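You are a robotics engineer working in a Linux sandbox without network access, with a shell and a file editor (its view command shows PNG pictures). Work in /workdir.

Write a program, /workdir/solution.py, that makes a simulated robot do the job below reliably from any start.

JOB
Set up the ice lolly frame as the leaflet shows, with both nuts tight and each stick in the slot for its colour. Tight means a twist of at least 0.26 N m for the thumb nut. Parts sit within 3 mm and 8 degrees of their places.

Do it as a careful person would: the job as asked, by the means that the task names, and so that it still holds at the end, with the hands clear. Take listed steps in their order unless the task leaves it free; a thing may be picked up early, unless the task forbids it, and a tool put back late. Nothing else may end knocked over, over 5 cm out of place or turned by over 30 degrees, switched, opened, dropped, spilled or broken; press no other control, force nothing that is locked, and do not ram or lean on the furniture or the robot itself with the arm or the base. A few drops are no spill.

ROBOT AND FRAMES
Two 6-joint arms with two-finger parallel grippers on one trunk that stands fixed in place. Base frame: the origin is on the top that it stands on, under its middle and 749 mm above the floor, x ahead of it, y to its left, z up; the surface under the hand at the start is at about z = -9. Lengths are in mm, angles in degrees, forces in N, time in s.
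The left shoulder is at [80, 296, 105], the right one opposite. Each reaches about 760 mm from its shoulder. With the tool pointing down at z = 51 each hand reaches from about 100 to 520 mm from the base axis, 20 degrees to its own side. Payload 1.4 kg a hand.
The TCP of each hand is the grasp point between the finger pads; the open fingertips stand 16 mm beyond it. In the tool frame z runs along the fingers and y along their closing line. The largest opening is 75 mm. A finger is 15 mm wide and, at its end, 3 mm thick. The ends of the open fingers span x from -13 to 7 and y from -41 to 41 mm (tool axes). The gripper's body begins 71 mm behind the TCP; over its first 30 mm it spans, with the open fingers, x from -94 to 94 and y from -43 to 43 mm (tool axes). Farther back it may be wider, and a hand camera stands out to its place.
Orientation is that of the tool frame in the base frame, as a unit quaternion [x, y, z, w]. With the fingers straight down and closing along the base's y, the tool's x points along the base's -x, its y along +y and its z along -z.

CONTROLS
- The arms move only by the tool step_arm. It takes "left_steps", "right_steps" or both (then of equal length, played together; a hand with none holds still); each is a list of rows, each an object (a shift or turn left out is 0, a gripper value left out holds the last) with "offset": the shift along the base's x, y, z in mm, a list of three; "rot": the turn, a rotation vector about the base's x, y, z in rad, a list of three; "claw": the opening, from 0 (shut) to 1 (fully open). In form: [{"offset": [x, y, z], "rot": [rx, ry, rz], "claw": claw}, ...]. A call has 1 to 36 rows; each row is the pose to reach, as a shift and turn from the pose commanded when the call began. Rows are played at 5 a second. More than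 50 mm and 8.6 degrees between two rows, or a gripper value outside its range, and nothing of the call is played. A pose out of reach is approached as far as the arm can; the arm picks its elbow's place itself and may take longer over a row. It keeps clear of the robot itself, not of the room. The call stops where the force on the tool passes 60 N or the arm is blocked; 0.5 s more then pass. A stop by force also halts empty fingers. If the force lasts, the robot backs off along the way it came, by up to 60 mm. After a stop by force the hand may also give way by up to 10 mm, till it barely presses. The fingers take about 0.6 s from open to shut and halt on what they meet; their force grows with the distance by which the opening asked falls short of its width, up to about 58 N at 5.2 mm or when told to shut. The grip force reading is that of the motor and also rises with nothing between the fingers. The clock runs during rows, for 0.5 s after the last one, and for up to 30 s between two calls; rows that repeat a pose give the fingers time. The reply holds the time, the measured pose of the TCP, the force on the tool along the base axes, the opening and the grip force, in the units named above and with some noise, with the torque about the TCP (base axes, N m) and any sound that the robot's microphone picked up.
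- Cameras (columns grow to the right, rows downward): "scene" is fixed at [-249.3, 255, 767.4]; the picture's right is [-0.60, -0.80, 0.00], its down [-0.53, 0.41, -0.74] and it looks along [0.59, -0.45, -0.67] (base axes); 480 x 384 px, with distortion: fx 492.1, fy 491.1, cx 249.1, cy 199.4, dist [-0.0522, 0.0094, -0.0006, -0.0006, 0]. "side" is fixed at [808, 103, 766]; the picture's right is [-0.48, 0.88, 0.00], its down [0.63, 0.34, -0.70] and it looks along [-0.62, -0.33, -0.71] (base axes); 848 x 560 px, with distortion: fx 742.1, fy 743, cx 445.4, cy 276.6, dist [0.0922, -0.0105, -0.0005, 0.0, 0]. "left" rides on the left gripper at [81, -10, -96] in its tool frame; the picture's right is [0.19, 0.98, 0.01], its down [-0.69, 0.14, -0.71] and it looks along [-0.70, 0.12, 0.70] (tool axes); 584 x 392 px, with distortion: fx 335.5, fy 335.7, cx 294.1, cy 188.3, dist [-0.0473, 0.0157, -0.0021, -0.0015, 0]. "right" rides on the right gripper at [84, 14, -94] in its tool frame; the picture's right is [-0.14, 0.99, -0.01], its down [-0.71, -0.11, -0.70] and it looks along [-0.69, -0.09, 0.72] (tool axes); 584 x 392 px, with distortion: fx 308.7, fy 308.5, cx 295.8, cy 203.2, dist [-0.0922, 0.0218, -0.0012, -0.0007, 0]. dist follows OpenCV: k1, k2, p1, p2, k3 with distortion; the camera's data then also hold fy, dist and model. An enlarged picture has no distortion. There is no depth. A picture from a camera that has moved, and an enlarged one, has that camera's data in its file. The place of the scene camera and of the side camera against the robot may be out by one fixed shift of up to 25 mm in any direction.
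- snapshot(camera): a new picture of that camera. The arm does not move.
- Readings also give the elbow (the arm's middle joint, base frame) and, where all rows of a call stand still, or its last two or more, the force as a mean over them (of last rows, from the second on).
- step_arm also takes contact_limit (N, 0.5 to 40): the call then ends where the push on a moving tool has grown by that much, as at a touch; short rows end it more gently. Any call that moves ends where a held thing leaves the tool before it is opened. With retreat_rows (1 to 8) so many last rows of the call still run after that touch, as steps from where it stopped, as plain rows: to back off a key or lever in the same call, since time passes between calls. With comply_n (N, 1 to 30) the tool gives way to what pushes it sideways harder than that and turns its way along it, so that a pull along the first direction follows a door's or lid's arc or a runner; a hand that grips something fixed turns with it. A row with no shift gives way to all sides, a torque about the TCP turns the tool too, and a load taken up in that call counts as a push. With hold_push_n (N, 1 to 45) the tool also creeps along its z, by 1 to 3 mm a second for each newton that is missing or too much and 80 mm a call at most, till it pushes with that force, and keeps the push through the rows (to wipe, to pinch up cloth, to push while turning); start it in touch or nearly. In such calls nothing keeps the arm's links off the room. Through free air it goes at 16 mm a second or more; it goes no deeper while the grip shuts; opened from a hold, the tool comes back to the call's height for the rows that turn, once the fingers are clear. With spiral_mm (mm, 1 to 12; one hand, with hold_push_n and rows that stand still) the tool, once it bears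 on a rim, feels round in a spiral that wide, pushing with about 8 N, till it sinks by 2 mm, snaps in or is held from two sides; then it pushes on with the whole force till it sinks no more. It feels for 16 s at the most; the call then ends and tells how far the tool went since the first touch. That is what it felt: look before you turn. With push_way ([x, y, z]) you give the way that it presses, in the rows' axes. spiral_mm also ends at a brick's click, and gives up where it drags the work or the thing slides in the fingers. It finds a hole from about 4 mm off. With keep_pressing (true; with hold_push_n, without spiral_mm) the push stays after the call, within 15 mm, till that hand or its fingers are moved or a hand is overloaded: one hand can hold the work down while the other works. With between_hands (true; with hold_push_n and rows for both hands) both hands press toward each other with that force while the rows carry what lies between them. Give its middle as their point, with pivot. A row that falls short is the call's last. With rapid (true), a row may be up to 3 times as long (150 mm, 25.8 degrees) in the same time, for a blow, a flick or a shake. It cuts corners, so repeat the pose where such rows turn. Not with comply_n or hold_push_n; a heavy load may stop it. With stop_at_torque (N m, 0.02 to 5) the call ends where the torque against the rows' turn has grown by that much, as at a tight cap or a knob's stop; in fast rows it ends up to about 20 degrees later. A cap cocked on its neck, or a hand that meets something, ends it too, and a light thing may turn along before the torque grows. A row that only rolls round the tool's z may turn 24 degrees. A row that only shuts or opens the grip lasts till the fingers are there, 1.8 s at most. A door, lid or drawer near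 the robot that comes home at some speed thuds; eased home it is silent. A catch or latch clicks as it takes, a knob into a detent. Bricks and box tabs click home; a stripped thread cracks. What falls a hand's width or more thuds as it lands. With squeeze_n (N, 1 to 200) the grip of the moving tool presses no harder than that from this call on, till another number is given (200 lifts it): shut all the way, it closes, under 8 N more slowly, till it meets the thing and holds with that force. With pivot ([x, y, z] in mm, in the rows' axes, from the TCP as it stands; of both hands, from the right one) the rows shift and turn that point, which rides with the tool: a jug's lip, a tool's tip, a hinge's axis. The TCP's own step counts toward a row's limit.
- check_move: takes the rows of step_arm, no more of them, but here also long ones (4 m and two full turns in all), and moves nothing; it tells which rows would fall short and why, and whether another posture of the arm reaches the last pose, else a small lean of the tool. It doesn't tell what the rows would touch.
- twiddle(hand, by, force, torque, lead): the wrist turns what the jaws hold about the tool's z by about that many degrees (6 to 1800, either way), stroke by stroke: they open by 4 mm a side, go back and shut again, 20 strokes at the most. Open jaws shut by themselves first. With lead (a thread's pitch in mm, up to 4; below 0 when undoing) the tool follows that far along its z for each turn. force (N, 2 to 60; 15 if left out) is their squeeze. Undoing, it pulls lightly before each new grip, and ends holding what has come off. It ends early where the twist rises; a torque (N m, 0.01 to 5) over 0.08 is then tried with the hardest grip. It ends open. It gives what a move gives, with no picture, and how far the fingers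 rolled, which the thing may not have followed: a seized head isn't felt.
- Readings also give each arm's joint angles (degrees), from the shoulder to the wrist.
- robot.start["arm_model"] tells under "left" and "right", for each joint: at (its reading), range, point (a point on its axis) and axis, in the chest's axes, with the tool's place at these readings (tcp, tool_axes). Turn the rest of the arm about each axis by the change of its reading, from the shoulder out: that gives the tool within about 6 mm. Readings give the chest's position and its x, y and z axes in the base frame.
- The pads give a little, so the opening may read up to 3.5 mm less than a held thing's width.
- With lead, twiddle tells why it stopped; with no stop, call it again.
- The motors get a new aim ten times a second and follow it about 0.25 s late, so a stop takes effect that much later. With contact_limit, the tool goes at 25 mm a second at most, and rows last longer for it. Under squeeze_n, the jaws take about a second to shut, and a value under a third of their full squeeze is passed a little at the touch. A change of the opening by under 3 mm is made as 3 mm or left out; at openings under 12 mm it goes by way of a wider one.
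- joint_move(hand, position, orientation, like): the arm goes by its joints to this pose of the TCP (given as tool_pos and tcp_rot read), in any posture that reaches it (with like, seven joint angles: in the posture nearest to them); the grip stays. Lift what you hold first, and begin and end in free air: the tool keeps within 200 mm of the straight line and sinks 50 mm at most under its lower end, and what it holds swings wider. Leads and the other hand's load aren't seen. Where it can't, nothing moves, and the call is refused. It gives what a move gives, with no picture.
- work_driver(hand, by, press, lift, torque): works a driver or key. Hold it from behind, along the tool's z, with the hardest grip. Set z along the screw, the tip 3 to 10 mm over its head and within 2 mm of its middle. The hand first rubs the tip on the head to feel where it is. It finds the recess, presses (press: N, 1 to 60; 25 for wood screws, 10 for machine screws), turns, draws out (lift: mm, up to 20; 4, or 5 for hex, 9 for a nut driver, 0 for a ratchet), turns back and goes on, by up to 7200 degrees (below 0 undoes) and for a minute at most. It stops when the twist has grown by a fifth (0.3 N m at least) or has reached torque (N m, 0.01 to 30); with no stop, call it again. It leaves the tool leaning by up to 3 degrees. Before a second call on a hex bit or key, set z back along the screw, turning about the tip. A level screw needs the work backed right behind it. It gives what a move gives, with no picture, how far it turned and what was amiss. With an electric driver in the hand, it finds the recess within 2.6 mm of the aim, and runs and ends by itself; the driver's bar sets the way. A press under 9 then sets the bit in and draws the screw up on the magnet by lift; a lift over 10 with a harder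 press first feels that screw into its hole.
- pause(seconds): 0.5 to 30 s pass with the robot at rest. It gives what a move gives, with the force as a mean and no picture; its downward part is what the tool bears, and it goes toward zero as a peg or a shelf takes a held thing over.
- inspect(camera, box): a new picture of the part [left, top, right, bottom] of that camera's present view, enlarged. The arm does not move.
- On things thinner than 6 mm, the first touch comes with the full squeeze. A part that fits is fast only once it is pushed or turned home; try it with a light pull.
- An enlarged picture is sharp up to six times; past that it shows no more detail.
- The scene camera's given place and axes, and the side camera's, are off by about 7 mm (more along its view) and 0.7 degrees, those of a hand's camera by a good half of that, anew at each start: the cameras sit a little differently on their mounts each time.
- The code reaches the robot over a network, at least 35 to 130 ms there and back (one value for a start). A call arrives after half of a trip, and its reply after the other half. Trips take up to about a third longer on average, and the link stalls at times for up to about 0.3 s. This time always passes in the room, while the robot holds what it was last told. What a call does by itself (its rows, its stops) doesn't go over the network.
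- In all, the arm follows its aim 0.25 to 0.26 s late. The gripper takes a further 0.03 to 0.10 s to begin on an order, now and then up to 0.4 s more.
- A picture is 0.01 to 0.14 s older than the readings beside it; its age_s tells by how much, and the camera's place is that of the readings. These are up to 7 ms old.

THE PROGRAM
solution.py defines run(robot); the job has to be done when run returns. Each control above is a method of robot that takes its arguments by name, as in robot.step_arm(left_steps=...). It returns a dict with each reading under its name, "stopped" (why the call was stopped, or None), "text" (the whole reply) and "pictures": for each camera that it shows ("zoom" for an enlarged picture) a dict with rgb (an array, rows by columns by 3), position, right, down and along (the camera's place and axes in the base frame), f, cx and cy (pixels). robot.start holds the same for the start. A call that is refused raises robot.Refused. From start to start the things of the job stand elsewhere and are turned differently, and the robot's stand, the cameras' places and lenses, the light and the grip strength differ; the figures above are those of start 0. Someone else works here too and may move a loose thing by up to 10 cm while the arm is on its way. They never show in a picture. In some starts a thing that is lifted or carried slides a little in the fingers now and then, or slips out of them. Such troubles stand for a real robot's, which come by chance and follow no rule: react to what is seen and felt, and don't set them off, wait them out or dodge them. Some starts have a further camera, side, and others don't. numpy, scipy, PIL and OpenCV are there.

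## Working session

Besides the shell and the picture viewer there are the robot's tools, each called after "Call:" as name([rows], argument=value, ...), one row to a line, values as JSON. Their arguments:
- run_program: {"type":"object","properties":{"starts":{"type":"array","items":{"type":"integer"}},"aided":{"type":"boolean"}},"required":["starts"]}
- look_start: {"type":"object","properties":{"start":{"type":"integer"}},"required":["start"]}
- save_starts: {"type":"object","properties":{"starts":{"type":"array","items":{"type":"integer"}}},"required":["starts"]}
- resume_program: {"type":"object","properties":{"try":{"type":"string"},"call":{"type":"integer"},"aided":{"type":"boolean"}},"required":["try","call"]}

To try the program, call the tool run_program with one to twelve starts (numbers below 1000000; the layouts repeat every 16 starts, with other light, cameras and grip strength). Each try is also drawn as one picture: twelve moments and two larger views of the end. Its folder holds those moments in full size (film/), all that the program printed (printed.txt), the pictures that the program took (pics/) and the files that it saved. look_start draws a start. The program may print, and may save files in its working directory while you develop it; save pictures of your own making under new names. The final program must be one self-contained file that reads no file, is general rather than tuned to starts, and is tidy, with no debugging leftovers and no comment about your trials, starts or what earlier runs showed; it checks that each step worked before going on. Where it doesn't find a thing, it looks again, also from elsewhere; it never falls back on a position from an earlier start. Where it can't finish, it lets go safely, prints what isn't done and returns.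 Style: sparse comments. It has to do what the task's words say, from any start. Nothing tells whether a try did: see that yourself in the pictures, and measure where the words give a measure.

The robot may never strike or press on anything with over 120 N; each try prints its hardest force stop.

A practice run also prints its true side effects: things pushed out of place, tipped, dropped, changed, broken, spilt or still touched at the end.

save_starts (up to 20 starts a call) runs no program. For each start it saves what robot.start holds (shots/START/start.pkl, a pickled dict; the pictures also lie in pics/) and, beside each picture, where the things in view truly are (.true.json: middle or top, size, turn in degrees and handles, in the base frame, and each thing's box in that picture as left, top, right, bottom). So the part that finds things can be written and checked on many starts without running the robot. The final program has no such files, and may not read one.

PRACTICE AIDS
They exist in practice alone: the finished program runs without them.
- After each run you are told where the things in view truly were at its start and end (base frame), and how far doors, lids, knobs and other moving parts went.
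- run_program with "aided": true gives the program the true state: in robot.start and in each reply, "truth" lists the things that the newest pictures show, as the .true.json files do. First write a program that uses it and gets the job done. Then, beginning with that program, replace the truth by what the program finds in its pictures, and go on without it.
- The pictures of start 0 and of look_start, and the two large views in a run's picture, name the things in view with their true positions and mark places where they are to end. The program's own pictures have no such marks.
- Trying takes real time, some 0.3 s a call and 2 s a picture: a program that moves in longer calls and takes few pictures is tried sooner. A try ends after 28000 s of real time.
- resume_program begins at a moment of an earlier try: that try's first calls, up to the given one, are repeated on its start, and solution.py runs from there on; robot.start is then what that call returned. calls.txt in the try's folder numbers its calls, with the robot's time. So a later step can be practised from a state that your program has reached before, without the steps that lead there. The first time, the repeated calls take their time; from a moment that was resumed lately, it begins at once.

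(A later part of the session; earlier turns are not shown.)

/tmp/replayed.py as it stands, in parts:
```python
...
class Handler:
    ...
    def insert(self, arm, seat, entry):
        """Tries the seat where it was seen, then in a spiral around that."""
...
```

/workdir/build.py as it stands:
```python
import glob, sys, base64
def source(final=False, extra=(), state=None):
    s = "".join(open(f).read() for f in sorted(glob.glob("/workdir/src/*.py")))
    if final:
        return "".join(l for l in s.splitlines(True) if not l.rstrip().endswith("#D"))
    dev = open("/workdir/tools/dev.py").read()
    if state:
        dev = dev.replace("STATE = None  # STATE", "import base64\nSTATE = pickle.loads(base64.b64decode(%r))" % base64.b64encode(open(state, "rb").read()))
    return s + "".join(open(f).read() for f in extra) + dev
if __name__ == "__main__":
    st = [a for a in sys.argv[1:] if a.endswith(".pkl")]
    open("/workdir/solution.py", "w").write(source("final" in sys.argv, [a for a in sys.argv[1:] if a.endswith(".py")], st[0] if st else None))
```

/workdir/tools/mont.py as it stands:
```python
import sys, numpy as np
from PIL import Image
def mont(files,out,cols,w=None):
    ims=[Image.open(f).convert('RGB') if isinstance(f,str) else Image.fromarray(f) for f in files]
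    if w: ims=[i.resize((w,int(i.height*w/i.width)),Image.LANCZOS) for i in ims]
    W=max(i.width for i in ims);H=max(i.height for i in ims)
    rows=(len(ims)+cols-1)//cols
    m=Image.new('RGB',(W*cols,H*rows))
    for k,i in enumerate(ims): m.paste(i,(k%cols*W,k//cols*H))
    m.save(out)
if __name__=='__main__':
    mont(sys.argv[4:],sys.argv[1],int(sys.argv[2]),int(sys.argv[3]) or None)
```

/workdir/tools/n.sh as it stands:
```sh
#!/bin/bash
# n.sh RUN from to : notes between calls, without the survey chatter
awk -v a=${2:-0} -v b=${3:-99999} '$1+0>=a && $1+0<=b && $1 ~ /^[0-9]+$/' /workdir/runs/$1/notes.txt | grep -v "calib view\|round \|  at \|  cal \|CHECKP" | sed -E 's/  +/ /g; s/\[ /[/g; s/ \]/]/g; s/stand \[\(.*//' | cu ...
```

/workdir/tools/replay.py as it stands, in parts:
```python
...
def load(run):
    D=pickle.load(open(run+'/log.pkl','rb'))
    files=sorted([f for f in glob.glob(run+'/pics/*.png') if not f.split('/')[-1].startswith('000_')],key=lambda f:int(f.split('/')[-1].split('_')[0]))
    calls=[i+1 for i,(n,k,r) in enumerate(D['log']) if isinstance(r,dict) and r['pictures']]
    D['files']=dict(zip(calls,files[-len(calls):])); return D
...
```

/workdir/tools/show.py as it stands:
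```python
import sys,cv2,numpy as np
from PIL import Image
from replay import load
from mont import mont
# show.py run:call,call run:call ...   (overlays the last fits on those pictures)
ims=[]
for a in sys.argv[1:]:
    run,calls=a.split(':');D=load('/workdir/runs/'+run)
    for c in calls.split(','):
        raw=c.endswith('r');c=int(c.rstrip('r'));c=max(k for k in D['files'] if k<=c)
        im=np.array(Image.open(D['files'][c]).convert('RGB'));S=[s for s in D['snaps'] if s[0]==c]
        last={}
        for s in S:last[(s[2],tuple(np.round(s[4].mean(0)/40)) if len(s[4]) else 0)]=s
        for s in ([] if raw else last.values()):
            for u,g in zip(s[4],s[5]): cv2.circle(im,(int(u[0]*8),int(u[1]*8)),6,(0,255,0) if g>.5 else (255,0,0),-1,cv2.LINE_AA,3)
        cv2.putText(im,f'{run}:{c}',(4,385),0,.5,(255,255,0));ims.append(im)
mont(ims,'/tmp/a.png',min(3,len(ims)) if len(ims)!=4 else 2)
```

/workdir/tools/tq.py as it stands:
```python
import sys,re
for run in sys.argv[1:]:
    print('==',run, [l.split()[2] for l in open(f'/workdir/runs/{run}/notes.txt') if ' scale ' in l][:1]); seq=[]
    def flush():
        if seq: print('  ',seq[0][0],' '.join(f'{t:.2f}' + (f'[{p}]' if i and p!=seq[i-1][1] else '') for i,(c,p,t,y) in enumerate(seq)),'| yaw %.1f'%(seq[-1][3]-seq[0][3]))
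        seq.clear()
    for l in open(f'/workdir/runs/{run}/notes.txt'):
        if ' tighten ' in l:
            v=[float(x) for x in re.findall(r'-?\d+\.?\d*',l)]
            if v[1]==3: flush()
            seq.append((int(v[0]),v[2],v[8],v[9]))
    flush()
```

View /workdir/runs/023_start34/film.png

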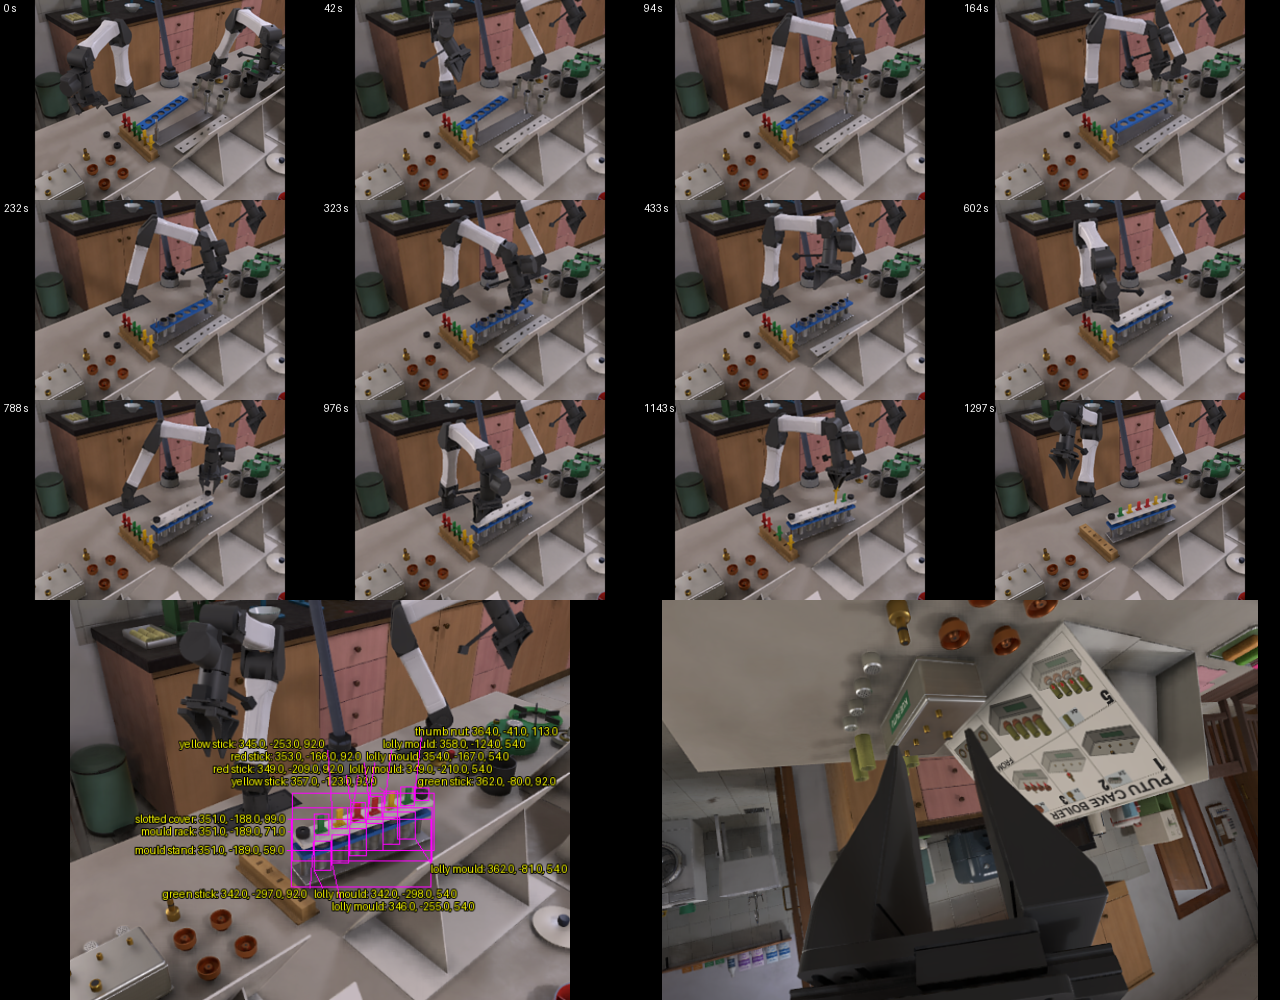

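```bash
cd /workdir && ls runs | tr '\n' ' '; python3 tools/tq.py $(cd runs; for r in 01[6-9]* 02*; do grep -q " tighten " $r/notes.txt 2>/dev/null && [ $r != 023_start57 ] && echo $r; done) | sed -E 's/\[[0-9.]+\]//g' | cut -c1-200 | head -190
```

```text
002_start0 004_start0 005_start0 005_start12 005_start3 006_start0 007_start0 007_start3 008_start0 008_start1 009_start0 009_start1 009_start2 009_start4 010_start2 011_start2 012_start2 013_start2 014_start2 015_start2 016_start2 017_start2 018_start0 018_start1 018_start11 018_start12 018_start13 018_start15 018_start3 018_start4 018_start5 018_start6 018_start7 018_start8 020_start20 020_start21 020_start22 020_start25 020_start26 020_start27 020_start29 020_start30 021_start21 022_start19 022_start20 022_start21 022_start23 022_start24 022_start26 022_start28 022_start31 023_start15 023_start3 023_start33 023_start34 023_start54 023_start57 023_start61 023_start62 == 016_start2 []
   121 3.40 | yaw 0.0
   122 -3.40 4.20[-0.22] 3.40[-0.24] 0.20[-0.08] 4.70[-0.3] 3.90[-0.09] 2.60 -2.10[-0.18] 2.40[-0.38] -2.20[-0.46] 1.70[-0.11] 3.50[-0.33] -1.00[-0.38] 3.60[-0.24] | yaw 1.7
   204 3.90 3.90[-0.25] 3.80[-0.24] 4.40[-0.29] 4.10[-0.27] 3.90[-0.37] 4.20[-0.22] 4.00[-0.42] 3.90[-0.25] 3.70[-0.22] -0.20[-0.43] 0.60[-0.47] -1.00[-0.61] -0.50[-0.1] | yaw -2.5
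   231 -4.10 -4.30[-0.03] -4.40 -4.70 1.50 3.90 -3.60 -0.20 -3.70 -3.00 -3.10 0.60 2.30 -2.50 1.70[-0.15] | yaw -0.4
   254 -2.40 -2.50 -0.20 2.00 -1.50 0.00 -2.70 1.60 1.70 -1.60 -1.30 -3.10 0.40 | yaw 1.2
   275 -1.80 -4.30 -4.10 -3.40 -5.00 -1.00 0.70 -1.90 3.50[-0.11] | yaw 3.9
   297 3.80 4.40 4.30[-0.12] -0.30 0.10[-0.11] | yaw -4.5
== 017_start2 []
   62 0.19 0.25 0.29 0.35 0.35 0.41 0.40 | yaw -0.5
   87 0.30 0.21 0.22 0.32 0.37 0.28 0.41 0.41 0.39 0.45 0.51 0.51 0.54 | yaw -0.2
   125 0.24 0.59 0.63 | yaw 0.2
== 018_start0 ['0.9651']
   678 0.11 0.14 0.16 0.23 | yaw 0.0
   753 0.21 0.14 0.24 0.12 0.24 0.28 0.30 | yaw -0.4
   772 0.14 0.26 0.27 0.22 0.32 0.27 0.37 0.30 0.34 0.36 0.40 0.42 | yaw -0.4
   807 0.21 0.29 0.30 0.31 0.31 0.38 0.40 0.41 0.52 0.55 | yaw -0.1
   839 0.27 0.40 0.60 0.49 | yaw -0.2
== 018_start1 ['0.9671']
   371 0.10 0.16 0.21 0.24 | yaw -0.8
   441 0.23 0.24 0.32 0.32 0.35 0.40 0.47 | yaw 0.3
   467 0.17 0.21 0.27 0.26 0.25 0.20 0.29 0.29 0.24 0.33 0.34 0.34 0.35 0.39 0.43 0.44 0.38 0.41 0.49 0.43 0.49 0.44 0.51 0.46 0.50 0.45 0.58 0.56 | yaw -1.3
   533 0.26 0.41 0.58 0.71 | yaw -2.9
== 018_start11 ['0.9306']
   353 0.19 0.21 | yaw 0.0
   417 0.21 0.22 0.26 0.23 0.23 0.26 0.29 0.27 0.29 0.33 0.31 0.34 0.40 0.36 0.39 0.43 | yaw 0.2
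   461 0.21 0.21 0.16 0.16 0.28 0.34 0.31 0.26 0.38 0.29 0.51 0.48 0.47 0.47 0.25 0.51 0.31 | yaw -6.4
   506 0.14 0.24 0.33 0.34 0.57 0.37 | yaw -6.8
== 018_start12 ['1.0757']
   355 0.19 0.16 0.23 | yaw 0.0
   423 0.17 0.23 0.20 0.23 0.25 0.26 0.27 0.29 0.31 0.35 0.37 0.37 0.33 0.41 0.48 | yaw -0.1
   463 0.11 0.16 0.26 0.29 0.25 0.31 0.31 0.35 0.40 0.40 0.41 0.48 0.51 0.53 0.63 | yaw -0.2
   503 0.32 0.46 0.58 0.64 | yaw -0.3
== 018_start4 ['0.9629']
   369 0.14 0.19 0.19 0.19 0.17 0.22 | yaw 0.0
   458 0.09 0.30 0.20 0.17 0.25 0.21 0.22 0.34 0.16 0.31 0.30 0.31 0.29 0.28 0.34 0.36 0.36 0.39 0.45 | yaw -0.2
   504 0.21 0.40 0.44 0.33 0.39 0.38 0.40 0.54 | yaw -5.2
   533 0.20 0.36 0.21 0.38 0.26 0.60 | yaw -7.8
== 018_start7 ['1.0588']
   384 0.17 0.25 | yaw 0.0
   467 0.10 0.22 0.25 0.25 0.34 0.34 0.39 0.37 0.46 | yaw -0.4
   497 0.22 0.24 0.26 0.30 0.29 0.28 0.33 0.32 0.31 0.35 0.40 0.41 0.37 0.51 0.48 0.51 0.52 0.50 0.59 | yaw -0.6
   548 0.24 0.54 0.58 | yaw -0.6
== 018_start8 ['1.0162']
   385 0.15 0.15 0.16 0.23 | yaw 0.0
   470 0.19 0.26 0.21 0.26 0.32 0.35 0.37 0.46 | yaw -0.2
   498 0.32 0.44 0.58 0.55 | yaw -0.3
   519 0.35 0.55 0.48 0.53 0.46 0.54 0.53 | yaw 0.2
== 020_start25 ['0.9484']
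   636 -0.09 | yaw 0.0
   637 0.12 0.17 0.17 0.19 0.25 -0.16 | yaw 0.0
   706 0.15 0.22 0.18 0.23 0.28 0.24 0.32 0.26 0.36 0.34 0.31 0.34 0.37 0.38 0.42 0.46 -0.13 | yaw 0.0
   750 0.19 0.20 0.34 0.26 0.31 0.30 0.34 0.33 0.32 0.45 0.47 0.41 0.48 0.52 0.59 -0.01 | yaw -0.6
   790 0.17 0.21 0.21 0.18 0.23 0.24 0.29 0.29 0.36 0.27 0.30 0.27 0.27 0.30 0.33 0.31 0.35 0.37 0.47 0.44 0.37 0.49 0.36 0.44 0.42 0.48 0.59 0.73 -0.24 | yaw 0.3
   857 0.21 0.55 0.71 | yaw -0.6
== 023_start15 ['1.0691']
   462 0.00 | yaw 0.0
   463 0.12 0.14 0.21 0.18 -0.06 | yaw -0.7
   534 0.16 0.29 0.38 0.42 0.41 -0.06 | yaw 0.4
   556 0.17 0.25 0.20 0.28 0.30 0.32 0.33 0.37 0.39 0.42 0.40 0.42 0.46 0.46 0.51 0.48 0.55 0.58 -0.16 | yaw -0.0
   603 0.15 0.54 0.64 | yaw -0.3
== 023_start3 ['0.9499']
   437 -0.05 | yaw 0.0
   438 0.08 0.14 0.20 0.20 -0.05 | yaw 0.0
   526 0.18 0.25 0.29 0.26 0.30 0.37 0.32 0.31 0.44 0.40 -0.14 | yaw -0.3
   558 0.29 0.44 0.52 0.52 0.57 0.64 -0.17 | yaw -0.1
   583 0.15 0.45 0.57 0.59 | yaw -1.1
== 023_start33 ['0.9664']
   406 -0.02 | yaw 0.0
   407 0.12 0.17 0.19 0.26 0.11 | yaw 0.0
   478 0.22 0.29 0.26 0.32 0.41 0.46 -0.06 | yaw 0.9
   504 0.20 0.25 0.20 0.26 0.20 0.15 0.32 0.41 0.39 0.29 0.38 0.39 0.39 0.38 0.45 0.44 0.44 0.48 0.48 0.51 0.50 0.54 0.52 0.54 0.61 -0.48 | yaw -1.4
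   564 0.26 0.55 0.60 | yaw -0.5
== 023_start34 ['1.0393']
   422 -0.03 | yaw 0.0
   423 0.14 0.17 0.20 0.18 0.20 0.23 -0.06 | yaw 0.0
   501 0.31 0.27 0.30 0.37 0.39 0.43 -0.15 | yaw 0.8
   526 0.24 0.20 0.28 0.29 0.25 0.34 0.36 0.28 0.38 0.43 0.42 0.55 0.53 0.42 0.45 0.45 0.47 0.54 -0.14 | yaw -2.4
   570 0.31 0.52 0.52 0.51 0.40 0.61 0.60 -0.03 | yaw -3.2
   597 0.32 0.43 0.47 0.55 | yaw -4.3
== 023_start54 ['1.0177']
   397 0.02 | yaw 0.0
   398 0.13 0.18 0.20 0.23 -0.08 | yaw 0.0
   465 0.20 0.29 0.31 0.31 0.41 0.36 0.50 -0.12 | yaw 0.1
   491 0.19 0.20 0.33 0.26 0.28 0.30 0.33 0.34 0.33 0.36 0.37 0.39 0.36 0.45 0.39 0.47 0.48 0.48 0.54 0.41 0.55 0.58 -0.29 | yaw -0.6
   546 0.20 0.45 0.66 | yaw -0.8
```

```bash
cd /workdir && cat tools/env.py; cat > /tmp/fr.py <<'E'
import sys,pickle,numpy as np,re
sys.path.insert(0,'tools')
np.set_printoptions(precision=2,suppress=True,linewidth=200)
for run in sys.argv[1:]:
    D=pickle.load(open(f'runs/{run}/log.pkl','rb'))
    free=[];back=[]
    for l in open(f'runs/{run}/notes.txt'):
        if ' stroke ' in l and 'False' in l:
            i=int(l.split()[0]); n,k,r=D['log'][i-1]; s='left' if 'left_steps' in k else 'right'
            free.append(r[s+'_ft_torque'][2]); 
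            n,k,r=D['log'][i+1]
            if 't' in r: back.append(r[s+'_ft_torque'][2])
    gf=max(r.get(s+'_grasp_force',0) for n,k,r in D['log'] if not isinstance(r,str))
    print(run,len(free),'fwd %.3f sd %.3f max %.2f'%(np.mean(free),np.std(free),max(free)),'back %.3f sd %.3f min %.2f'%(np.mean(back),np.std(back),min(back)),gf)
E
python3 /tmp/fr.py 018_start0 018_start1 018_start11 018_start12 018_start4 018_start7 018_start8 020_start25 023_start15 023_start3 023_start33 023_start34 023_start54 023_start57
```

```text
import sys; sys.path.append('/workdir/tools'); sys.path.append('/workdir')
from replay import *
from mont import mont
import build, time
G={'__name__':'sol'}; open('/tmp/env_src.py','w').write(build.source()); exec(compile(build.source(),'/tmp/env_src.py','exec'),G); G['DEBUG']['echo']=True
globals().update({k:v for k,v in G.items() if k!='__name__'})
def setup(run='runs/007_start0'):
    robot=Replay('/workdir/'+run); world, arms = World(), [Arm(robot, side) for side in ("left", "right")]
    return world,arms,Mover(world,arms)
def state(path):
    """A job as it stood at a checkpoint."""
    run=path.rsplit('/',1)[0]; S=pickle.load(open('/workdir/'+path,'rb')); job=Job(Replay('/workdir/'+run)); w,arms=job.world,job.arms
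    w.scale=S['scale']; w.things=[Thing(k,seat,c) for k,c,seat,_ in S['things']]; bases=[None]+arms+w.things
    for t,(*_,b) in zip(w.things,S['things']): t.base=bases[b]
    for a,d in zip(arms,S['arms']): vars(a).update(d)
    job.arm,job.bench=arms[S['arm']],S['bench']; job.todo=steps(([None]*6+S['order'])[-6:])[-S['left']:]
    return job
018_start0 19 fwd 0.058 sd 0.021 max 0.10 back -0.048 sd 0.020 min -0.07 58.5
018_start1 17 fwd 0.061 sd 0.023 max 0.09 back -0.036 sd 0.019 min -0.07 60.4
018_start11 16 fwd 0.075 sd 0.025 max 0.11 back -0.047 sd 0.026 min -0.08 50.6
018_start12 17 fwd 0.096 sd 0.029 max 0.17 back -0.052 sd 0.018 min -0.07 50.9
018_start4 23 fwd 0.065 sd 0.029 max 0.11 back -0.042 sd 0.017 min -0.07 59.4
018_start7 22 fwd 0.073 sd 0.021 max 0.11 back -0.064 sd 0.021 min -0.10 55.6
018_start8 22 fwd 0.060 sd 0.033 max 0.12 back -0.031 sd 0.027 min -0.07 55.6
020_start25 16 fwd 0.044 sd 0.048 max 0.10 back -0.049 sd 0.015 min -0.07 54.6
023_start15 19 fwd 0.054 sd 0.034 max 0.10 back -0.032 sd 0.025 min -0.07 53.6
023_start3 26 fwd 0.063 sd 0.027 max 0.11 back -0.042 sd 0.024 min -0.08 58.5
023_start33 17 fwd 0.053 sd 0.020 max 0.08 back -0.031 sd 0.016 min -0.06 60.4
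023_start34 18 fwd 0.081 sd 0.027 max 0.14 back -0.048 sd 0.021 min -0.08 56.6
023_start54 16 fwd 0.063 sd 0.022 max 0.09 back -0.031 sd 0.024 min -0.07 55.9
023_start57 30 fwd 0.064 sd 0.069 max 0.17 back -0.045 sd 0.024 min -0.09 54.8
```

```bash
cd /workdir && cat tools/mc.py tools/ed.py; tools/n.sh 023_start61 40 95 200; tools/n.sh 023_start62 236 275 200; ls runs/023_start61 runs/023_start62
```

```text
import sys; sys.path.append('/workdir/tools')
from feas import *
def moved(world,mover,t,rng,margin=6):
    p0=t.pose
    pts=np.vstack([np.vstack([s.corners,s.fixed[:,:3]]) for s in t.solids])
    bodies=[(world.placing(o),o.solids) for o in world.things if o is not t]+[(np.eye(4),TRUNK)]+[(frame((*a.points[0,:2],0)),ARM_FOOT) for a in mover.arms]
    for _ in range(300):
        t.pose=frame(spin(rng.uniform(0,360))[:3,0]*rng.uniform(40,100))@p0
        P=carry(world.placing(t),pts); P[:,2]=P[:,2].clip(1)
        if min(s.distance(carry(inv(p),P)).min() for p,S in bodies for s in S)>margin: return True
    t.pose=p0; return False
if __name__=='__main__':
  job=Job(Replay('/workdir/runs/009_start2')); world,arms,mover,h=job.world,job.arms,job.mover,job.handler; rng=np.random.default_rng(0)
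  for a in arms: a.q=a.aim=PARKED.copy(); a.calibrated=True
  if 'tilt' in sys.argv:
    for k in PLATES: GRIPS[k]=GRIPS[k]._replace(tilts=(0,10,-10,20,-20))
  res={}
  for n in range(16):
    stand=truth_world(world,n); s=world.scale; job.arm=arm=arms[int(stand.pose[1,3]<0)]
    for kind,x,z,e in (('rack',0,RACK_Z,POST_TOP),('cover',0,COVER_Z,POST_TOP)):
        t=world.all(kind)[0]; p0=t.pose
        for i in range(12):
            t.pose=p0
            if not moved(world,mover,t,rng): continue
            target,rise=stand.pose@frame((x*s,0,z*s)),(e-z)*s+10
            m=h.plan(arm,t,t.pose,target,rise)[0]; d=0
            if m<.1 and hasattr(h,'plan_drag'): d=h.plan_drag(arm,t,target,rise)[0]
            res.setdefault(kind,[]).append((m,d))
            if max(m,d)<.02: print(n,kind,untwist(t.pose)[[0,1,5]],untwist(inv(stand.pose)@t.pose)[[0,1,5]],'%.2f'%h.plan(arms[arm is arms[0]],t,t.pose,target,rise)[0])
        t.pose=stand.pose@up(z*s)
        for m,x in zip(world.all("mould"),PLACES): m.pose=stand.pose@frame((x*s,0,14*s))
  for k,v in res.items(): v=np.array(v); print(k,len(v),'none',(v[:,0]==0).mean(),'<.1',(v[:,0]<.1).mean(),'after drag',(v.max(1)<.02).mean())
A,B,C,D,E_,F,G=['/workdir/src/'+n+'.py' for n in ('a_geom','b_arm','c_vision','d_motion','e_survey','f_hand','g_job')]
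def sub(f,a,b):
    s=open(f).read(); assert s.count(a)==1,(s.count(a),a); open(f,'w').write(s.replace(a,b))
def cut(f,a,b,new):
    s=open(f).read(); i=s.index(a); j=s.index(b,i) if b else len(s); open(f,'w').write(s[:i]+new+s[j:])
42 stick red stick 0.79 [156.32 -393.56 6.33 0.01 -0.05 85.94]
42 stick red stick 0.81 [191.91 -396.33 6.33 0.18 0.25 84.98]
42 stick green stick 0.80 [228.22 -398.51 6.33 0.24 -0.42 85.53]
42 stick green stick 0.78 [263.86 -401.4 6.33 0.2 -0.19 85.35]
42 stick yellow stick 0.81 [299.22 -404.12 6.33 0.41 -0.09 85.65]
42 stick yellow stick 0.80 [335.18 -407.25 6.33 0.16 0.12 85.39]
42 scale 1.0550 329.15
45 leaflet ['red', 'yellow', 'green', 'green', 'yellow', 'red'] [0.48 0.52 0.21 0.24 0.49 0.55]
45 STEP Step(kind='rack', colour=None, x=0, z=64, entry=114.4) [0.0, 0.94]
49 stand 0.77 [-0.49 -0.38 0.53 -0.01 0.02 -0.13] [0.08 0.03 0.12 0.02 0.02 0.01]
49 pick rack right [177.19 -181.73 0. -0. -0. -90.14] tilt 0.00
51 sight rack 0.95 [-0.98 -0.46 0.77 -0. 0. -0.04]
53 sight rack 0.95 [0.32 0.23 -0.59 -0. -0. -0.09]
55 sight rack 0.93 [0.04 0.15 0.16 -0. -0. -0.03]
55 settle 0 [-0.47 -0.22 -0.13 -0.47 -0.22 -0.14]
56 shut 50.60 [-0.14 -0.5 -0.26 -0.28 0.07 0.03] [-0.1 0.12 1.1 0.01 -0.04 0.02]
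58 hold rack 50.60 [0.93 0.9 0.87] [0.82 -0.09 0.12 0.08 -0.07 0.08] 
59 stopped right stopped in row 6 (right hand): the held thing left the tool; the commanded pose is now the measured one
59 TROUBLE Lost the rack is not where it should be
73 measured 0.70 [2.5 1.21 0. 0. 0. 0.36] [0.04 0.03 0.01 0.01 0.01 0.01]
80 seated 0.11 [-3.81 -0.24 -1.41 -0.57 2.3 -0.07]
80 TRUE mould rack [227.0, -166.0, -1.0] -90.00 tilt 0 [-7.0, 4.0] off [-42.2 18. -72.4] 
84 again rack 120 10 [0.85, 0.78, 0.61, 0.95, 0.74, 0.95, 0.85, 0.78, 0.74, 0.67]
90 close 0.93 [208.45 -161.41 0.01 0.32 -0.17 -89.5]
90 TRUE mould rack [227.0, -166.0, -1.0] -90.00 tilt 0 [-7.0, 4.0] off [18.6 -4.6 -6.3] 
90 STEP Step(kind='rack', colour=None, x=0, z=64, entry=114.4) [0.0, 0.0]
90 TROUBLE Hopeless the rack cannot be taken up where it lies
90 Traceback (most recent call last):
93 real 266.18 cpu 34.01
236 shut 48.60 [0.03 -0.72 -0.62 0.11 0.18 -0.03] [-0.24 0.39 0.55 0.06 -0.02 -0.02]
238 hold cover 48.60 [0.89 0.86 0.84] [0.01 0.14 -0. -0.43 0.17 0.06] 
238 DROP cover [418.41 -185.27 125.7]
241 LIES [([440.0, -183.0, 1.0], -89.0, 0, [-4.0, 7.0])]
241 TROUBLE Lost the cover is not where it should be
255 measured 0.75 [-0.13 -1.43 -0. 0. 0.01 0.08] [0.03 0.02 0.01 0.01 0.01 0.01]
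261 seated 0.20 [2.89 1.26 1.46 -0.13 -1.63 -0.68]
261 TRUE slotted cover [440.0, -183.0, 1.0] -89.00 tilt 0 [-4.0, 7.0] off [120.8 35.2 -102.8] 
265 again cover 120 10 [0.86, 0.74, 0.88, 0.67, 0.62, 0.86, 0.88, 0.74, 0.46]
271 close 0.90 [440.9 -178.2 -1.46 -0.08 -0.15 -88.11]
271 TRUE slotted cover [440.0, -183.0, 1.0] -89.00 tilt 0 [-4.0, 7.0] off [-0.9 -4.8 -7.1] 
271 STEP Step(kind='cover', colour=None, x=0, z=91, entry=114.4) [0.0, 0.0]
271 TROUBLE Hopeless the cover cannot be taken up where it lies
271 Traceback (most recent call last):
274 real 642.16 cpu 74.58
runs/023_start61:
calls.txt
film
film.png
log.pkl
notes.txt
pics
printed.txt
solution.py
state_45.pkl

runs/023_start62:
calls.txt
film
film.png
log.pkl
notes.txt
pics
printed.txt
solution.py
state_102.pkl
state_126.pkl
state_151.pkl
state_176.pkl
state_200.pkl
state_223.pkl
state_45.pkl
state_79.pkl
```

```bash
cd /workdir && cat src/e_survey.py
```

```text
# ---------------------------------------------------------------- finding the parts

KIT = [("mould", None, 6), ("nut", None, 2)] + [("stick", colour, 2) for colour in COLOURS]


def on_table(shift, yaw, height=0.01):
    return (*np.broadcast_to(shift, 2), height, 0.01, 0.01, yaw)


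def level(thing):
    """Stands a thing squarely on the table if it nearly is; tells whether it is."""
    if flat := lean(thing.pose) < (3 if thing.kind in ("mould", "nut") else 1.5) and thing.pose[2, 3] < 3:
        thing.pose = frame(thing.pose[:3, 3] * (1, 1, 0), (0, 0, heading(thing.pose[:3, 0])))
    return flat


def table_grid(centre, radius, step):
    steps = np.arange(-radius, radius + 1, step)
    return np.stack(np.meshgrid(centre[0] + steps, centre[1] + steps, 0), -1)[:, :, 0]


class Survey:
    def __init__(self, world, mover):
        self.world, self.mover = world, mover

    def forget(self):
        self.world.things, self.world.scale = [], 1.0
        for arm in self.mover.arms:
            arm.errors, arm.calibrated = 0 * SPREAD, False

    def blue_bar(self, view):
        """Pose and length of the longest blue bar on the table."""
        mask = np.uint8((view.paint["blue"] > 0.5) & view.clear)
        bars = [(0, None)]
        for contour in cv2.findContours(mask, cv2.RETR_EXTERNAL, cv2.CHAIN_APPROX_NONE)[0]:
            (x, y), (a, b), angle = cv2.minAreaRect(np.float32(view.on_level(contour[:, 0], 8)[:, :2]))
            if 35 < min(a, b) < 85 and 110 < max(a, b) < 430 and norm(view.pose[:2, 3] - (x, y)) < 420 and len(contour) > 150:
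                bars.append((max(a, b), frame((x, y, 0), (0, 0, (angle + 90 * (a < b)) % 180 - 180))))
        return max(bars, key=lambda bar: bar[0])

    def find_rack(self):
        """Scans the table for the rack and starts the calibration of the arm that saw it."""
        for spot in [(x, y) for x in (220, 350) for y in (-190, 190, -20, 20, -430, 430)]:
            arm = min(self.mover.arms, key=lambda a: norm(a.points[0, :2] - spot))
            self.mover.make_way(arm)
            points = table_grid(spot, 160, 40).reshape(-1, 3) * (0.5, 1, 1) + (spot[0] / 2, 0, 0)
            for _ in range(3):
                view = self.mover.vantage(arm, points, novelty=0.1)
                length, pose = self.blue_bar(view)
                note("blue bar", length)  #D
                if pose is None:
                    break
                points = carry(pose, oblong(0, 0, 210, 45, step=30)[:, :3])
                ends = view.project(carry(pose, [(end * (length / 2 + 10), 0, 8) for end in (-1, 1)]))[0]
                shown = view.inside(ends) & view.at(view.clear, ends)
                if length > 200 and shown.any():
                    self.world.things = [Thing("rack", pose @ frame((shown @ (-1, 1) * (length / 2 - 156), 0, 0)))]
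                    calibration = Calibration(self.world, arm, anchored=False)
                    if calibration.add(view) and calibration.add(self.mover.vantage(arm, points)):
                        return calibration
                    self.forget()
        raise Trouble("the rack was not found")

    def study(self, calibration, points, count, novelty=0.5):
        for _ in range(2 * count + 5):
            if calibration.add(self.mover.vantage(calibration.arm, points, novelty=novelty)):
                count -= 1
            else:
                points = points + 0.3 * (self.world.things[0].pose[:3, 3] - points.mean(0))
            if count == 0:
                return
        raise Trouble(f"the {calibration.arm.side} arm could not be calibrated")

    def find_large(self, calibration, kind, guess):
        world = self.world
        for spread in (30, 30, 60, 60, 100, 100):
            thing = Thing(kind, guess)
            views = sorted(calibration.views, key=lambda view: -len(world.outline(view, thing)))[:5]
            world.fit(views[:3], thing, on_table(spread, 4 + spread / 10))
            world.things.append(thing)
            for least in (0.52, 0.54 if kind == "stand" else 0.7):
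                quality = world.fit_around(views, thing, on_table((8, 4), 1.5))
                note("large", kind, quality, untwist(thing.pose))  #D
                if quality < least:
                    break
                calibration.polish()
            else:
                return thing
            world.things.remove(thing)
            calibration.polish()
            self.study(calibration, carry(guess, oblong(0, 20, 150 + spread, 30 + spread, step=30)[:, :3]), 1)
        raise Trouble(f"the {kind} was not found")

    def find_round(self, views, kind, grid, least):
        """Upright moulds or nuts that are not known yet, best first."""
        world, found = self.world, []
        for spot in world.spots(views, kind, None, grid)[:24]:
            taken = [t for t in world.things + [t for _, t in found] if t.kind in ("mould", "nut")]
            if all(norm(t.pose[:2, 3] - spot[:2]) > 22 for t in taken):
                thing = Thing(kind, frame(spot))
                quality = world.fit(world.best_views(views, thing, 3), thing, on_table(3, 0.01))
                note("round", kind, quality, thing.pose[:2, 3]) if quality > 0.45 else 0  #D
                if quality > least:
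                    found.append((quality, thing))
        return [thing for _, thing in sorted(found, key=lambda pair: -pair[0])]

    def find_sticks(self, views, grid):
        """The six sticks in a row, with their holder."""
        world = self.world
        spots = [(colour, spot) for colour in COLOURS for spot in world.spots(views, "stick", colour, grid)[:6]]
        evenly = 34 * world.scale * (np.arange(6) - 2.5)
        for (_, a), (_, b) in combinations(spots, 2):
            colours, places = zip(*(min(spots, key=lambda s: norm(s[1] - place)) for place in np.linspace(a, b, 6)))
            holder = Thing("holder", frame(np.mean(places, 0), (0, 0, heading(evenly @ places))))
            poses = holder.pose @ frame([(x, 0, 6 * world.scale) for x in evenly], (0, 0, 90))
            if abs(poses[:, :3, 3] - places).max() > 13 or sorted(colours) != sorted(COLOURS * 2):
                continue
            sticks, qualities = [Thing("stick", pose, colour) for pose, colour in zip(poses, colours)], []
            world.things += [holder, *sticks]
            for stick in sticks:
                qualities.append(world.fit(world.best_views(views, stick, 4), stick, (2.5, 2.5, 0.01, 1, 1, 4)))
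                note("stick", stick, qualities[-1], untwist(stick.pose))  #D
            if np.mean(qualities) > GLIMPSED:
                feet = np.array([stick.pose[:3, 3] * (1, 1, 0) for stick in sticks])
                holder.pose = frame(feet.mean(0), (0, 0, heading(evenly @ feet)))
                return
            del world.things[-7:]

    def find_small(self, calibration):
        world, stand = self.world, self.world.all("stand")[0]
        grid = table_grid(stand.pose[:3, 3] - (70, 0, 0), 480, 4)
        cells = grid[::10, ::10].reshape(-1, 3)
        along, across, _ = carry(inv(stand.pose), cells).T
        weights = (np.exp(-((abs(along) - 270) / 130) ** 2) + 0.03) * (across < 160) * (cells[:, 0] > 0)
        cells, weights = cells[weights > 0] + (0, 0, 30), weights[weights > 0]
        for look in range(20):
            view = self.mover.vantage(calibration.arm, cells, weights, novelty=0.25)
            calibration.add(view)
            pixels, depth = view.project(cells)
            weights = weights * np.where(view.inside(pixels, 15) & view.at(view.clear, pixels) & (depth < 520), 0.4, 1)
            if look < 5 or look % 2 == 0:
                continue
            if not world.all("stick"):
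                self.find_sticks(calibration.views, grid)
            for kind, _, count in KIT[:2]:
                if missing := count - len(world.all(kind)):
                    world.things += self.find_round(calibration.views, kind, grid, 0.6 - look / 200)[:missing]
            calibration.polish()
            if len(world.all("mould") + world.all("nut") + world.all("stick")) == 14:
                return
        raise Trouble("not all moulds, nuts and sticks were found")

    def explore(self):
        world = self.world
        calibration = self.find_rack()
        rack = world.things[0]
        self.study(calibration, carry(rack.pose, oblong(0, 0, 190, 45, step=30)[:, :3]), 2, 0.25)
        self.study(calibration, carry(rack.pose, table_grid((0, 100), 150, 30).reshape(-1, 3)), 3)
        leaflet = self.find_large(calibration, "leaflet", rack.pose @ frame((0, 265, 0)))
        stand = self.find_large(calibration, "stand", leaflet.pose @ frame((0, -150, 0)))
        self.find_large(calibration, "cover", leaflet.pose @ frame((0, -55, 0)))
        self.study(calibration, world.corners(stand)[::4], 4, 0.8)
        calibration.arm.calibrated = True
        self.find_small(calibration)
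        return calibration.arm

    def calibrate(self, arm):
        """Calibrates the second arm against the things whose places are known."""
        calibration = Calibration(self.world, arm, anchored=True)
        points = np.vstack([self.world.corners(thing)[::8] for thing in calibration.landmarks() if thing.kind != "leaflet"])
        self.study(calibration, self.world.corners(self.world.all("stand")[0])[::4], 3, 0.2)
        self.study(calibration, points, 8, 1.2)
        calibration.polish()
        arm.calibrated = True

    def close_views(self, arm, thing, count):
        views = []
        for _ in range(count):
            corners = self.world.corners(thing)
            self.mover.vantage(arm, corners[::3], novelty=0.5)
            views.append(arm.look(np.vstack([corners - 10, corners + 10])))
        return views

    def measure_stand(self, arm):
        stand, views = self.world.all("stand")[0], []
        level(stand)
        before = stand.pose  #D
        for x in (-POST_X, POST_X) * 2:
            end = carry(self.world.placing(stand), list(product((0.6 * x, 1.1 * x), (-34, 34), (0, 60, POST_TOP))))
            self.mover.vantage(arm, end)
            views.append(arm.look(end))
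        quality = self.world.fit(views, stand, on_table(3, 1.5))
        note("   measured", quality, untwist(inv(before) @ stand.pose), stand.sd)  #D
        if quality < GLIMPSED:
            self.find_again(arm, stand)

    def perches(self):
        """Places above the table where a fallen part may come to lie."""
        stand, holder = self.world.all("stand")[0], self.world.all("holder")[0]
        kinds = {thing.kind for thing in self.world.things if thing.base is stand}
        tops = [COVER_TOP] if "cover" in kinds else [z for kind, z in (("rack", RACK_Z + 10), ("mould", COVER_Z)) if kind in kinds]
        return np.vstack([carry(self.world.placing(stand), [(x, 0, z) for x in range(-120, 121, 60) for z in (8, *tops)]),
                          carry(self.world.placing(holder), [(x, 0, 36) for x in (-90, -30, 30, 90)])])

    def find_again(self, arm, thing):
        """Looks for a part that was moved or dropped: nearby and as it stood, then farther and lying any way."""
        world, last, views = self.world, thing.pose, []
        centre, rests = world.middle(thing), world.rests(thing.kind)
        anyhow = np.vstack([spin(np.array(turns)) @ rest for rest, (_, turns) in zip(rests, RESTS[thing.kind])])
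        as_before = spin(heading(last[:3, 0]))[None] @ rests[0]
        for radius, attitudes, least in ((120, as_before, 0.75), (120, anyhow, 0.7), (240, anyhow, SEEN), (420, anyhow, SEEN)):
            thing.pose = up(-1000)
            places = np.vstack([table_grid(centre, radius, 60).reshape(-1, 3), self.perches()])
            places, weights = places[(norm(places[:, :2] - centre[:2], axis=1) < radius + 20) & (places[:, 2] >= 0)], 1.0
            guesses = []
            for _ in range(2 + radius // 200):
                view = self.mover.vantage(arm, places, weights)
                pixels, depth = view.project(places)
                seen = view.inside(pixels, -20) & view.at(view.clear, pixels) & (depth < 600)
                views, weights = views + [view], weights * np.where(seen, 0.3, 1)
                guesses += world.scan(view, thing.kind, places[seen | (len(attitudes) == 1)], attitudes)[:5]
            found = []
            for thing.pose in guesses:
                quality = world.fit(views[-4:], thing, (4, 4, 3, 2, 2, 4), frame(world.middle(thing)))
                if quality > 0.45 and self.is_new(thing):
                    found.append((quality, thing.pose))
            note("again", thing, radius, len(guesses), [round(float(f[0]), 2) for f in found])  #D
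            for _, thing.pose in sorted(found, key=first, reverse=True)[:1 + (len(attitudes) > 1)]:
                close = self.close_views(arm, thing, 2) + views[-2:] * (thing.kind in PLATES)
                quality = world.fit_around(close, thing, (3, 3, 3, 4, 4, 4))
                note("   close", quality, untwist(thing.pose))  #D
                truth(thing)  #D
                if quality > least - 0.08 * (thing.kind == "stand") and self.is_new(thing):
                    if level(thing):
                        world.fit(close, thing, on_table(2, 1))
                    return
        thing.pose = last
        raise Hopeless(f"the {thing} was not found again")

    def is_seated(self, views, thing, seat):
        """Tells whether the views show a part in its seat; if so, it counts as part of the stand."""
        stand = self.world.all("stand")[0]
        thing.rest_on(None)
        thing.pose = place = stand.pose @ seat
        middle = self.world.middle(thing)
        quality = self.world.fit(views, thing, (1.2, 1.2, 1, 0.7, 0.7, 3 * (thing.kind == "stick") + 0.3), frame(middle))
        miss = untwist(frame(-middle) @ thing.pose @ inv(place) @ frame(middle))
        note("   seated", quality, miss)  #D
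        truth(thing)  #D
        thing.pose = place
        if seated := quality > SEEN and abs(miss[:3]).max() < 3 and norm(miss[3:]) < 8:
            thing.rest_on(stand)
        return seated

    def is_new(self, thing):
        """Tells whether a find lies in the open and is not a part that is known already."""
        middle = self.world.middle(thing)
        if self.world.hidden(np.array([0, middle[1], 400]), middle[None], self.world.all("leaflet"), 0).any():
            return False
        return all(t is thing or norm(self.world.middle(t) - middle) > 14 for t in self.world.all(thing.kind))

    def read_leaflet(self, arm):
        """The sticks' colours from left to right, out of the leaflet's view from above."""
        plan = self.world.all("leaflet")[0].pose @ PLAN_VIEW
        around = carry(plan, oblong(0, 0, 55, 25, step=20)[:, :3])
        patches = carry(plan, [[(x + dx, dy, 0) for dx in (-3, -1, 1, 3) for dy in (-2, -1, 0, 1, 2)] for x in PLAN_SCALE * PLACES])
        for _ in range(5):
            self.mover.vantage(arm, around)
            view = arm.look(around)
            votes = np.array([view.at(view.paint[colour], view.project(patches)[0]).mean(1) for colour in COLOURS])
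            order = [COLOURS[i] for i in votes.argmax(0)]
            note("leaflet", order, votes.max(0))  #D
            if sorted(order) == sorted(COLOURS * 2) and (votes.max(0) > np.maximum(0.15, 0.75 * votes.sum(0))).all():
                return order
        raise Trouble("the leaflet could not be read")
```

```bash
cd /workdir && grep -v "calib view\|round \|  at \|  cal " runs/023_start61/notes.txt | head -40 | cut -c1-200; cat tools/feas.py | head -30; cat tools/replay.py | head -60
```

```text
9 blue bar 324.31
22 large leaflet 0.80 [ 425.81 -181.06   -0.     -0.      0.    -90.48]
22 large leaflet 0.83 [ 425.88 -180.58   -0.     -0.      0.    -90.36]
22 large stand 0.72 [ 272.53 -181.67    0.01   -0.01    0.01  -90.17]
22 large stand 0.72 [ 272.61 -181.57    0.01   -0.01    0.01  -90.13]
22 large cover 0.92 [ 372.34 -179.51    0.     -0.      0.    -91.51]
22 large cover 0.93 [ 372.48 -179.27    0.     -0.      0.    -91.45]
42 stick red stick 0.79 [ 156.32 -393.56    6.33    0.01   -0.05   85.94]
42 stick red stick 0.81 [ 191.91 -396.33    6.33    0.18    0.25   84.98]
42 stick green stick 0.80 [ 228.22 -398.51    6.33    0.24   -0.42   85.53]
42 stick green stick 0.78 [ 263.86 -401.4     6.33    0.2    -0.19   85.35]
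42 stick yellow stick 0.81 [ 299.22 -404.12    6.33    0.41   -0.09   85.65]
42 stick yellow stick 0.80 [ 335.18 -407.25    6.33    0.16    0.12   85.39]
42 scale 1.0550 329.15
45 leaflet ['red', 'yellow', 'green', 'green', 'yellow', 'red'] [0.48 0.52 0.21 0.24 0.49 0.55]
45 CHECKPOINT 45
45 STEP Step(kind='rack', colour=None, x=0, z=64, entry=114.4) [0.0, 0.94]
49    stand 0.77 [-0.49 -0.38  0.53 -0.01  0.02 -0.13] [0.08 0.03 0.12 0.02 0.02 0.01]
49 pick rack right [ 177.19 -181.73    0.     -0.     -0.    -90.14] tilt 0.00
51    sight rack 0.95 [-0.98 -0.46  0.77 -0.    0.   -0.04]
53    sight rack 0.95 [ 0.32  0.23 -0.59 -0.   -0.   -0.09]
55    sight rack 0.93 [ 0.04  0.15  0.16 -0.   -0.   -0.03]
55    settle 0 [-0.47 -0.22 -0.13 -0.47 -0.22 -0.14]
56    shut 50.60 [-0.14 -0.5  -0.26 -0.28  0.07  0.03] [-0.1   0.12  1.1   0.01 -0.04  0.02]
58    hold rack 50.60 [0.93 0.9  0.87] [ 0.82 -0.09  0.12  0.08 -0.07  0.08] 
59 stopped right stopped in row 6 (right hand): the held thing left the tool; the commanded pose is now the measured one
59 TROUBLE Lost the rack is not where it should be
73    measured 0.70 [2.5  1.21 0.   0.   0.   0.36] [0.04 0.03 0.01 0.01 0.01 0.01]
80    seated 0.11 [-3.81 -0.24 -1.41 -0.57  2.3  -0.07]
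80       TRUE mould rack [227.0, -166.0, -1.0] -90.00 tilt 0 [-7.0, 4.0] off [-42.2  18.  -72.4] stand [([290.0, -187.0, 54.0], -91.0)]
84 again rack 120 10 [0.85, 0.78, 0.61, 0.95, 0.74, 0.95, 0.85, 0.78, 0.74, 0.67]
90    close 0.93 [ 208.45 -161.41    0.01    0.32   -0.17  -89.5 ]
90       TRUE mould rack [227.0, -166.0, -1.0] -90.00 tilt 0 [-7.0, 4.0] off [18.6 -4.6 -6.3] stand [([290.0, -187.0, 54.0], -91.0)]
90 STEP Step(kind='rack', colour=None, x=0, z=64, entry=114.4) [0.0, 0.0]
90 TROUBLE Hopeless the rack cannot be taken up where it lies
90 Traceback (most recent call last):
  File "solution.py", line 1873, in run
    job.do(job.todo[0])
    ~~~~~~^^^^^^^^^^^^^
  File "solution.py", line 1917, in _do2
import sys; sys.path.append('/workdir/tools')
from env import *
import json,glob
def truth_world(world,n):
    T={}
    for f in glob.glob(f'/workdir/shots/{n}/pics/*.true.json')+glob.glob(f'/workdir/shots/{n+16}/pics/*.true.json'):
        for t in json.load(open(f))['things']:
            if not any(k[0].split()[-1]==t['name'].split()[-1] and np.hypot(k[1]-t['centre'][0],k[2]-t['centre'][1])<10 for k in T): T[(t['name'],*t['centre'][:2])]=t
    T=list(T.values()); st=[t for t in T if 'stand' in t['name']][0]; world.scale=s=st['size'][0]/312; world.things=[]
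    for t in T:
        k=t['name'].split()[-1]
        world.things.append(Thing(k,frame((*t['centre'][:2],6*s*(k=='stick')),(0,0,t['yaw'])),t['name'].split()[0] if k=='stick' else None))
    stand=world.all('stand')[0]; S=world.all('stick')
    world.things+=[Thing('leaflet',stand.pose@frame((0,150,0))),Thing('holder',frame(np.mean([t.pose[:3,3] for t in S],0)*(1,1,0),(0,0,heading(S[0].pose[:3,0])+90)))]
    return stand
if __name__=='__main__':
  world,arms,mover=setup('runs/009_start2'); h=Handler(world,mover)
  for a in arms: a.q=a.aim=PARKED.copy(); a.errors[3]=float(sys.argv[1])
  for n in range(16):
    stand=truth_world(world,n); s=world.scale; line=f'{n:2d} s{s:.2f} '
    for kind,xs,z,e in (('rack',[0],RACK_Z,POST_TOP),('cover',[0],COVER_Z,POST_TOP),('mould',PLACES[[0,-1]],MOULD_Z,RACK_Z+10),('nut',[-POST_X,POST_X],NUT_Z,POST_TOP),('stick',PLACES[[0,-1]],STICK_Z,COVER_TOP)):
        line+=' '+kind[0]+':'
        for x in xs:
            for t in world.all(kind):
                m=[h.plan(a,t,t.pose,stand.pose@frame((x*s,0,z*s)),(e-z)*s+10)[0] for a in arms]
                line+='.' if max(m)==0 else ('B' if min(m)>.1 else 'LR'[int(np.argmax(m))] if max(m)>.1 else 'lr'[int(np.argmax(m))])
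            line+=' '
    print(line,flush=True)
import pickle, glob, sys, numpy as np
from PIL import Image
sys.path.append('/workdir')
class End(BaseException): pass
def load(run):
    D=pickle.load(open(run+'/log.pkl','rb'))
    files=sorted([f for f in glob.glob(run+'/pics/*.png') if not f.split('/')[-1].startswith('000_')],key=lambda f:int(f.split('/')[-1].split('_')[0]))
    calls=[i+1 for i,(n,k,r) in enumerate(D['log']) if isinstance(r,dict) and r['pictures']]
    D['files']=dict(zip(calls,files[-len(calls):])); return D
class Replay:
    class Refused(Exception): pass
    def __init__(s,run,stop=10**9): s.D=load(run); s.start=s.D['start']; s.i=0; s.stop=min(stop,len(s.D['log']))
    def __getattr__(s,n):
        def f(**k):
            if s.i>=s.stop: raise End('end')
            m,a,r=s.D['log'][s.i]; s.i+=1
            if m!=n: raise End(f'diverged at {s.i}: {n} vs {m}')
            if isinstance(r,str): raise s.Refused(r)
            return dict(r,pictures={c:dict(p,rgb=np.array(Image.open(s.D['files'][s.i]).convert('RGB'))) for c,p in r['pictures'].items()})
        return f
def replay(run,stop=10**9,new=False,echo=True,patch=None):
    import build
    src=build.source() if new else open(run+'/solution.py').read()
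    st=[l for l in open(run+'/solution.py') if l.startswith('STATE = pickle')]
    if st: src=src.replace('STATE = None  # STATE','import base64\n'+st[0])
    open('/tmp/replayed.py','w').write(src)
    G={'__name__':'sol'}; exec(compile(src,'/tmp/replayed.py','exec'),G); G['DEBUG']['echo']=True
    if not echo: G['note']=lambda *a:None
    if patch: patch(G)
    try: G['run'](Replay(run,stop))
    except End as e:
        print(e); tb=e.__traceback__; G['frames']={}
        while tb: G['frames'][tb.tb_frame.f_code.co_name]=tb.tb_frame.f_locals; tb=tb.tb_next
    return G
if __name__=='__main__': replay(sys.argv[1],int(sys.argv[2]) if len(sys.argv)>2 else 10**9,'new' in sys.argv)
```

```bash
cd /workdir && python3 tools/show.py 023_start61:82,84,88,90 && cp /tmp/a.png /tmp/b.png
```

```text
(no output)
```

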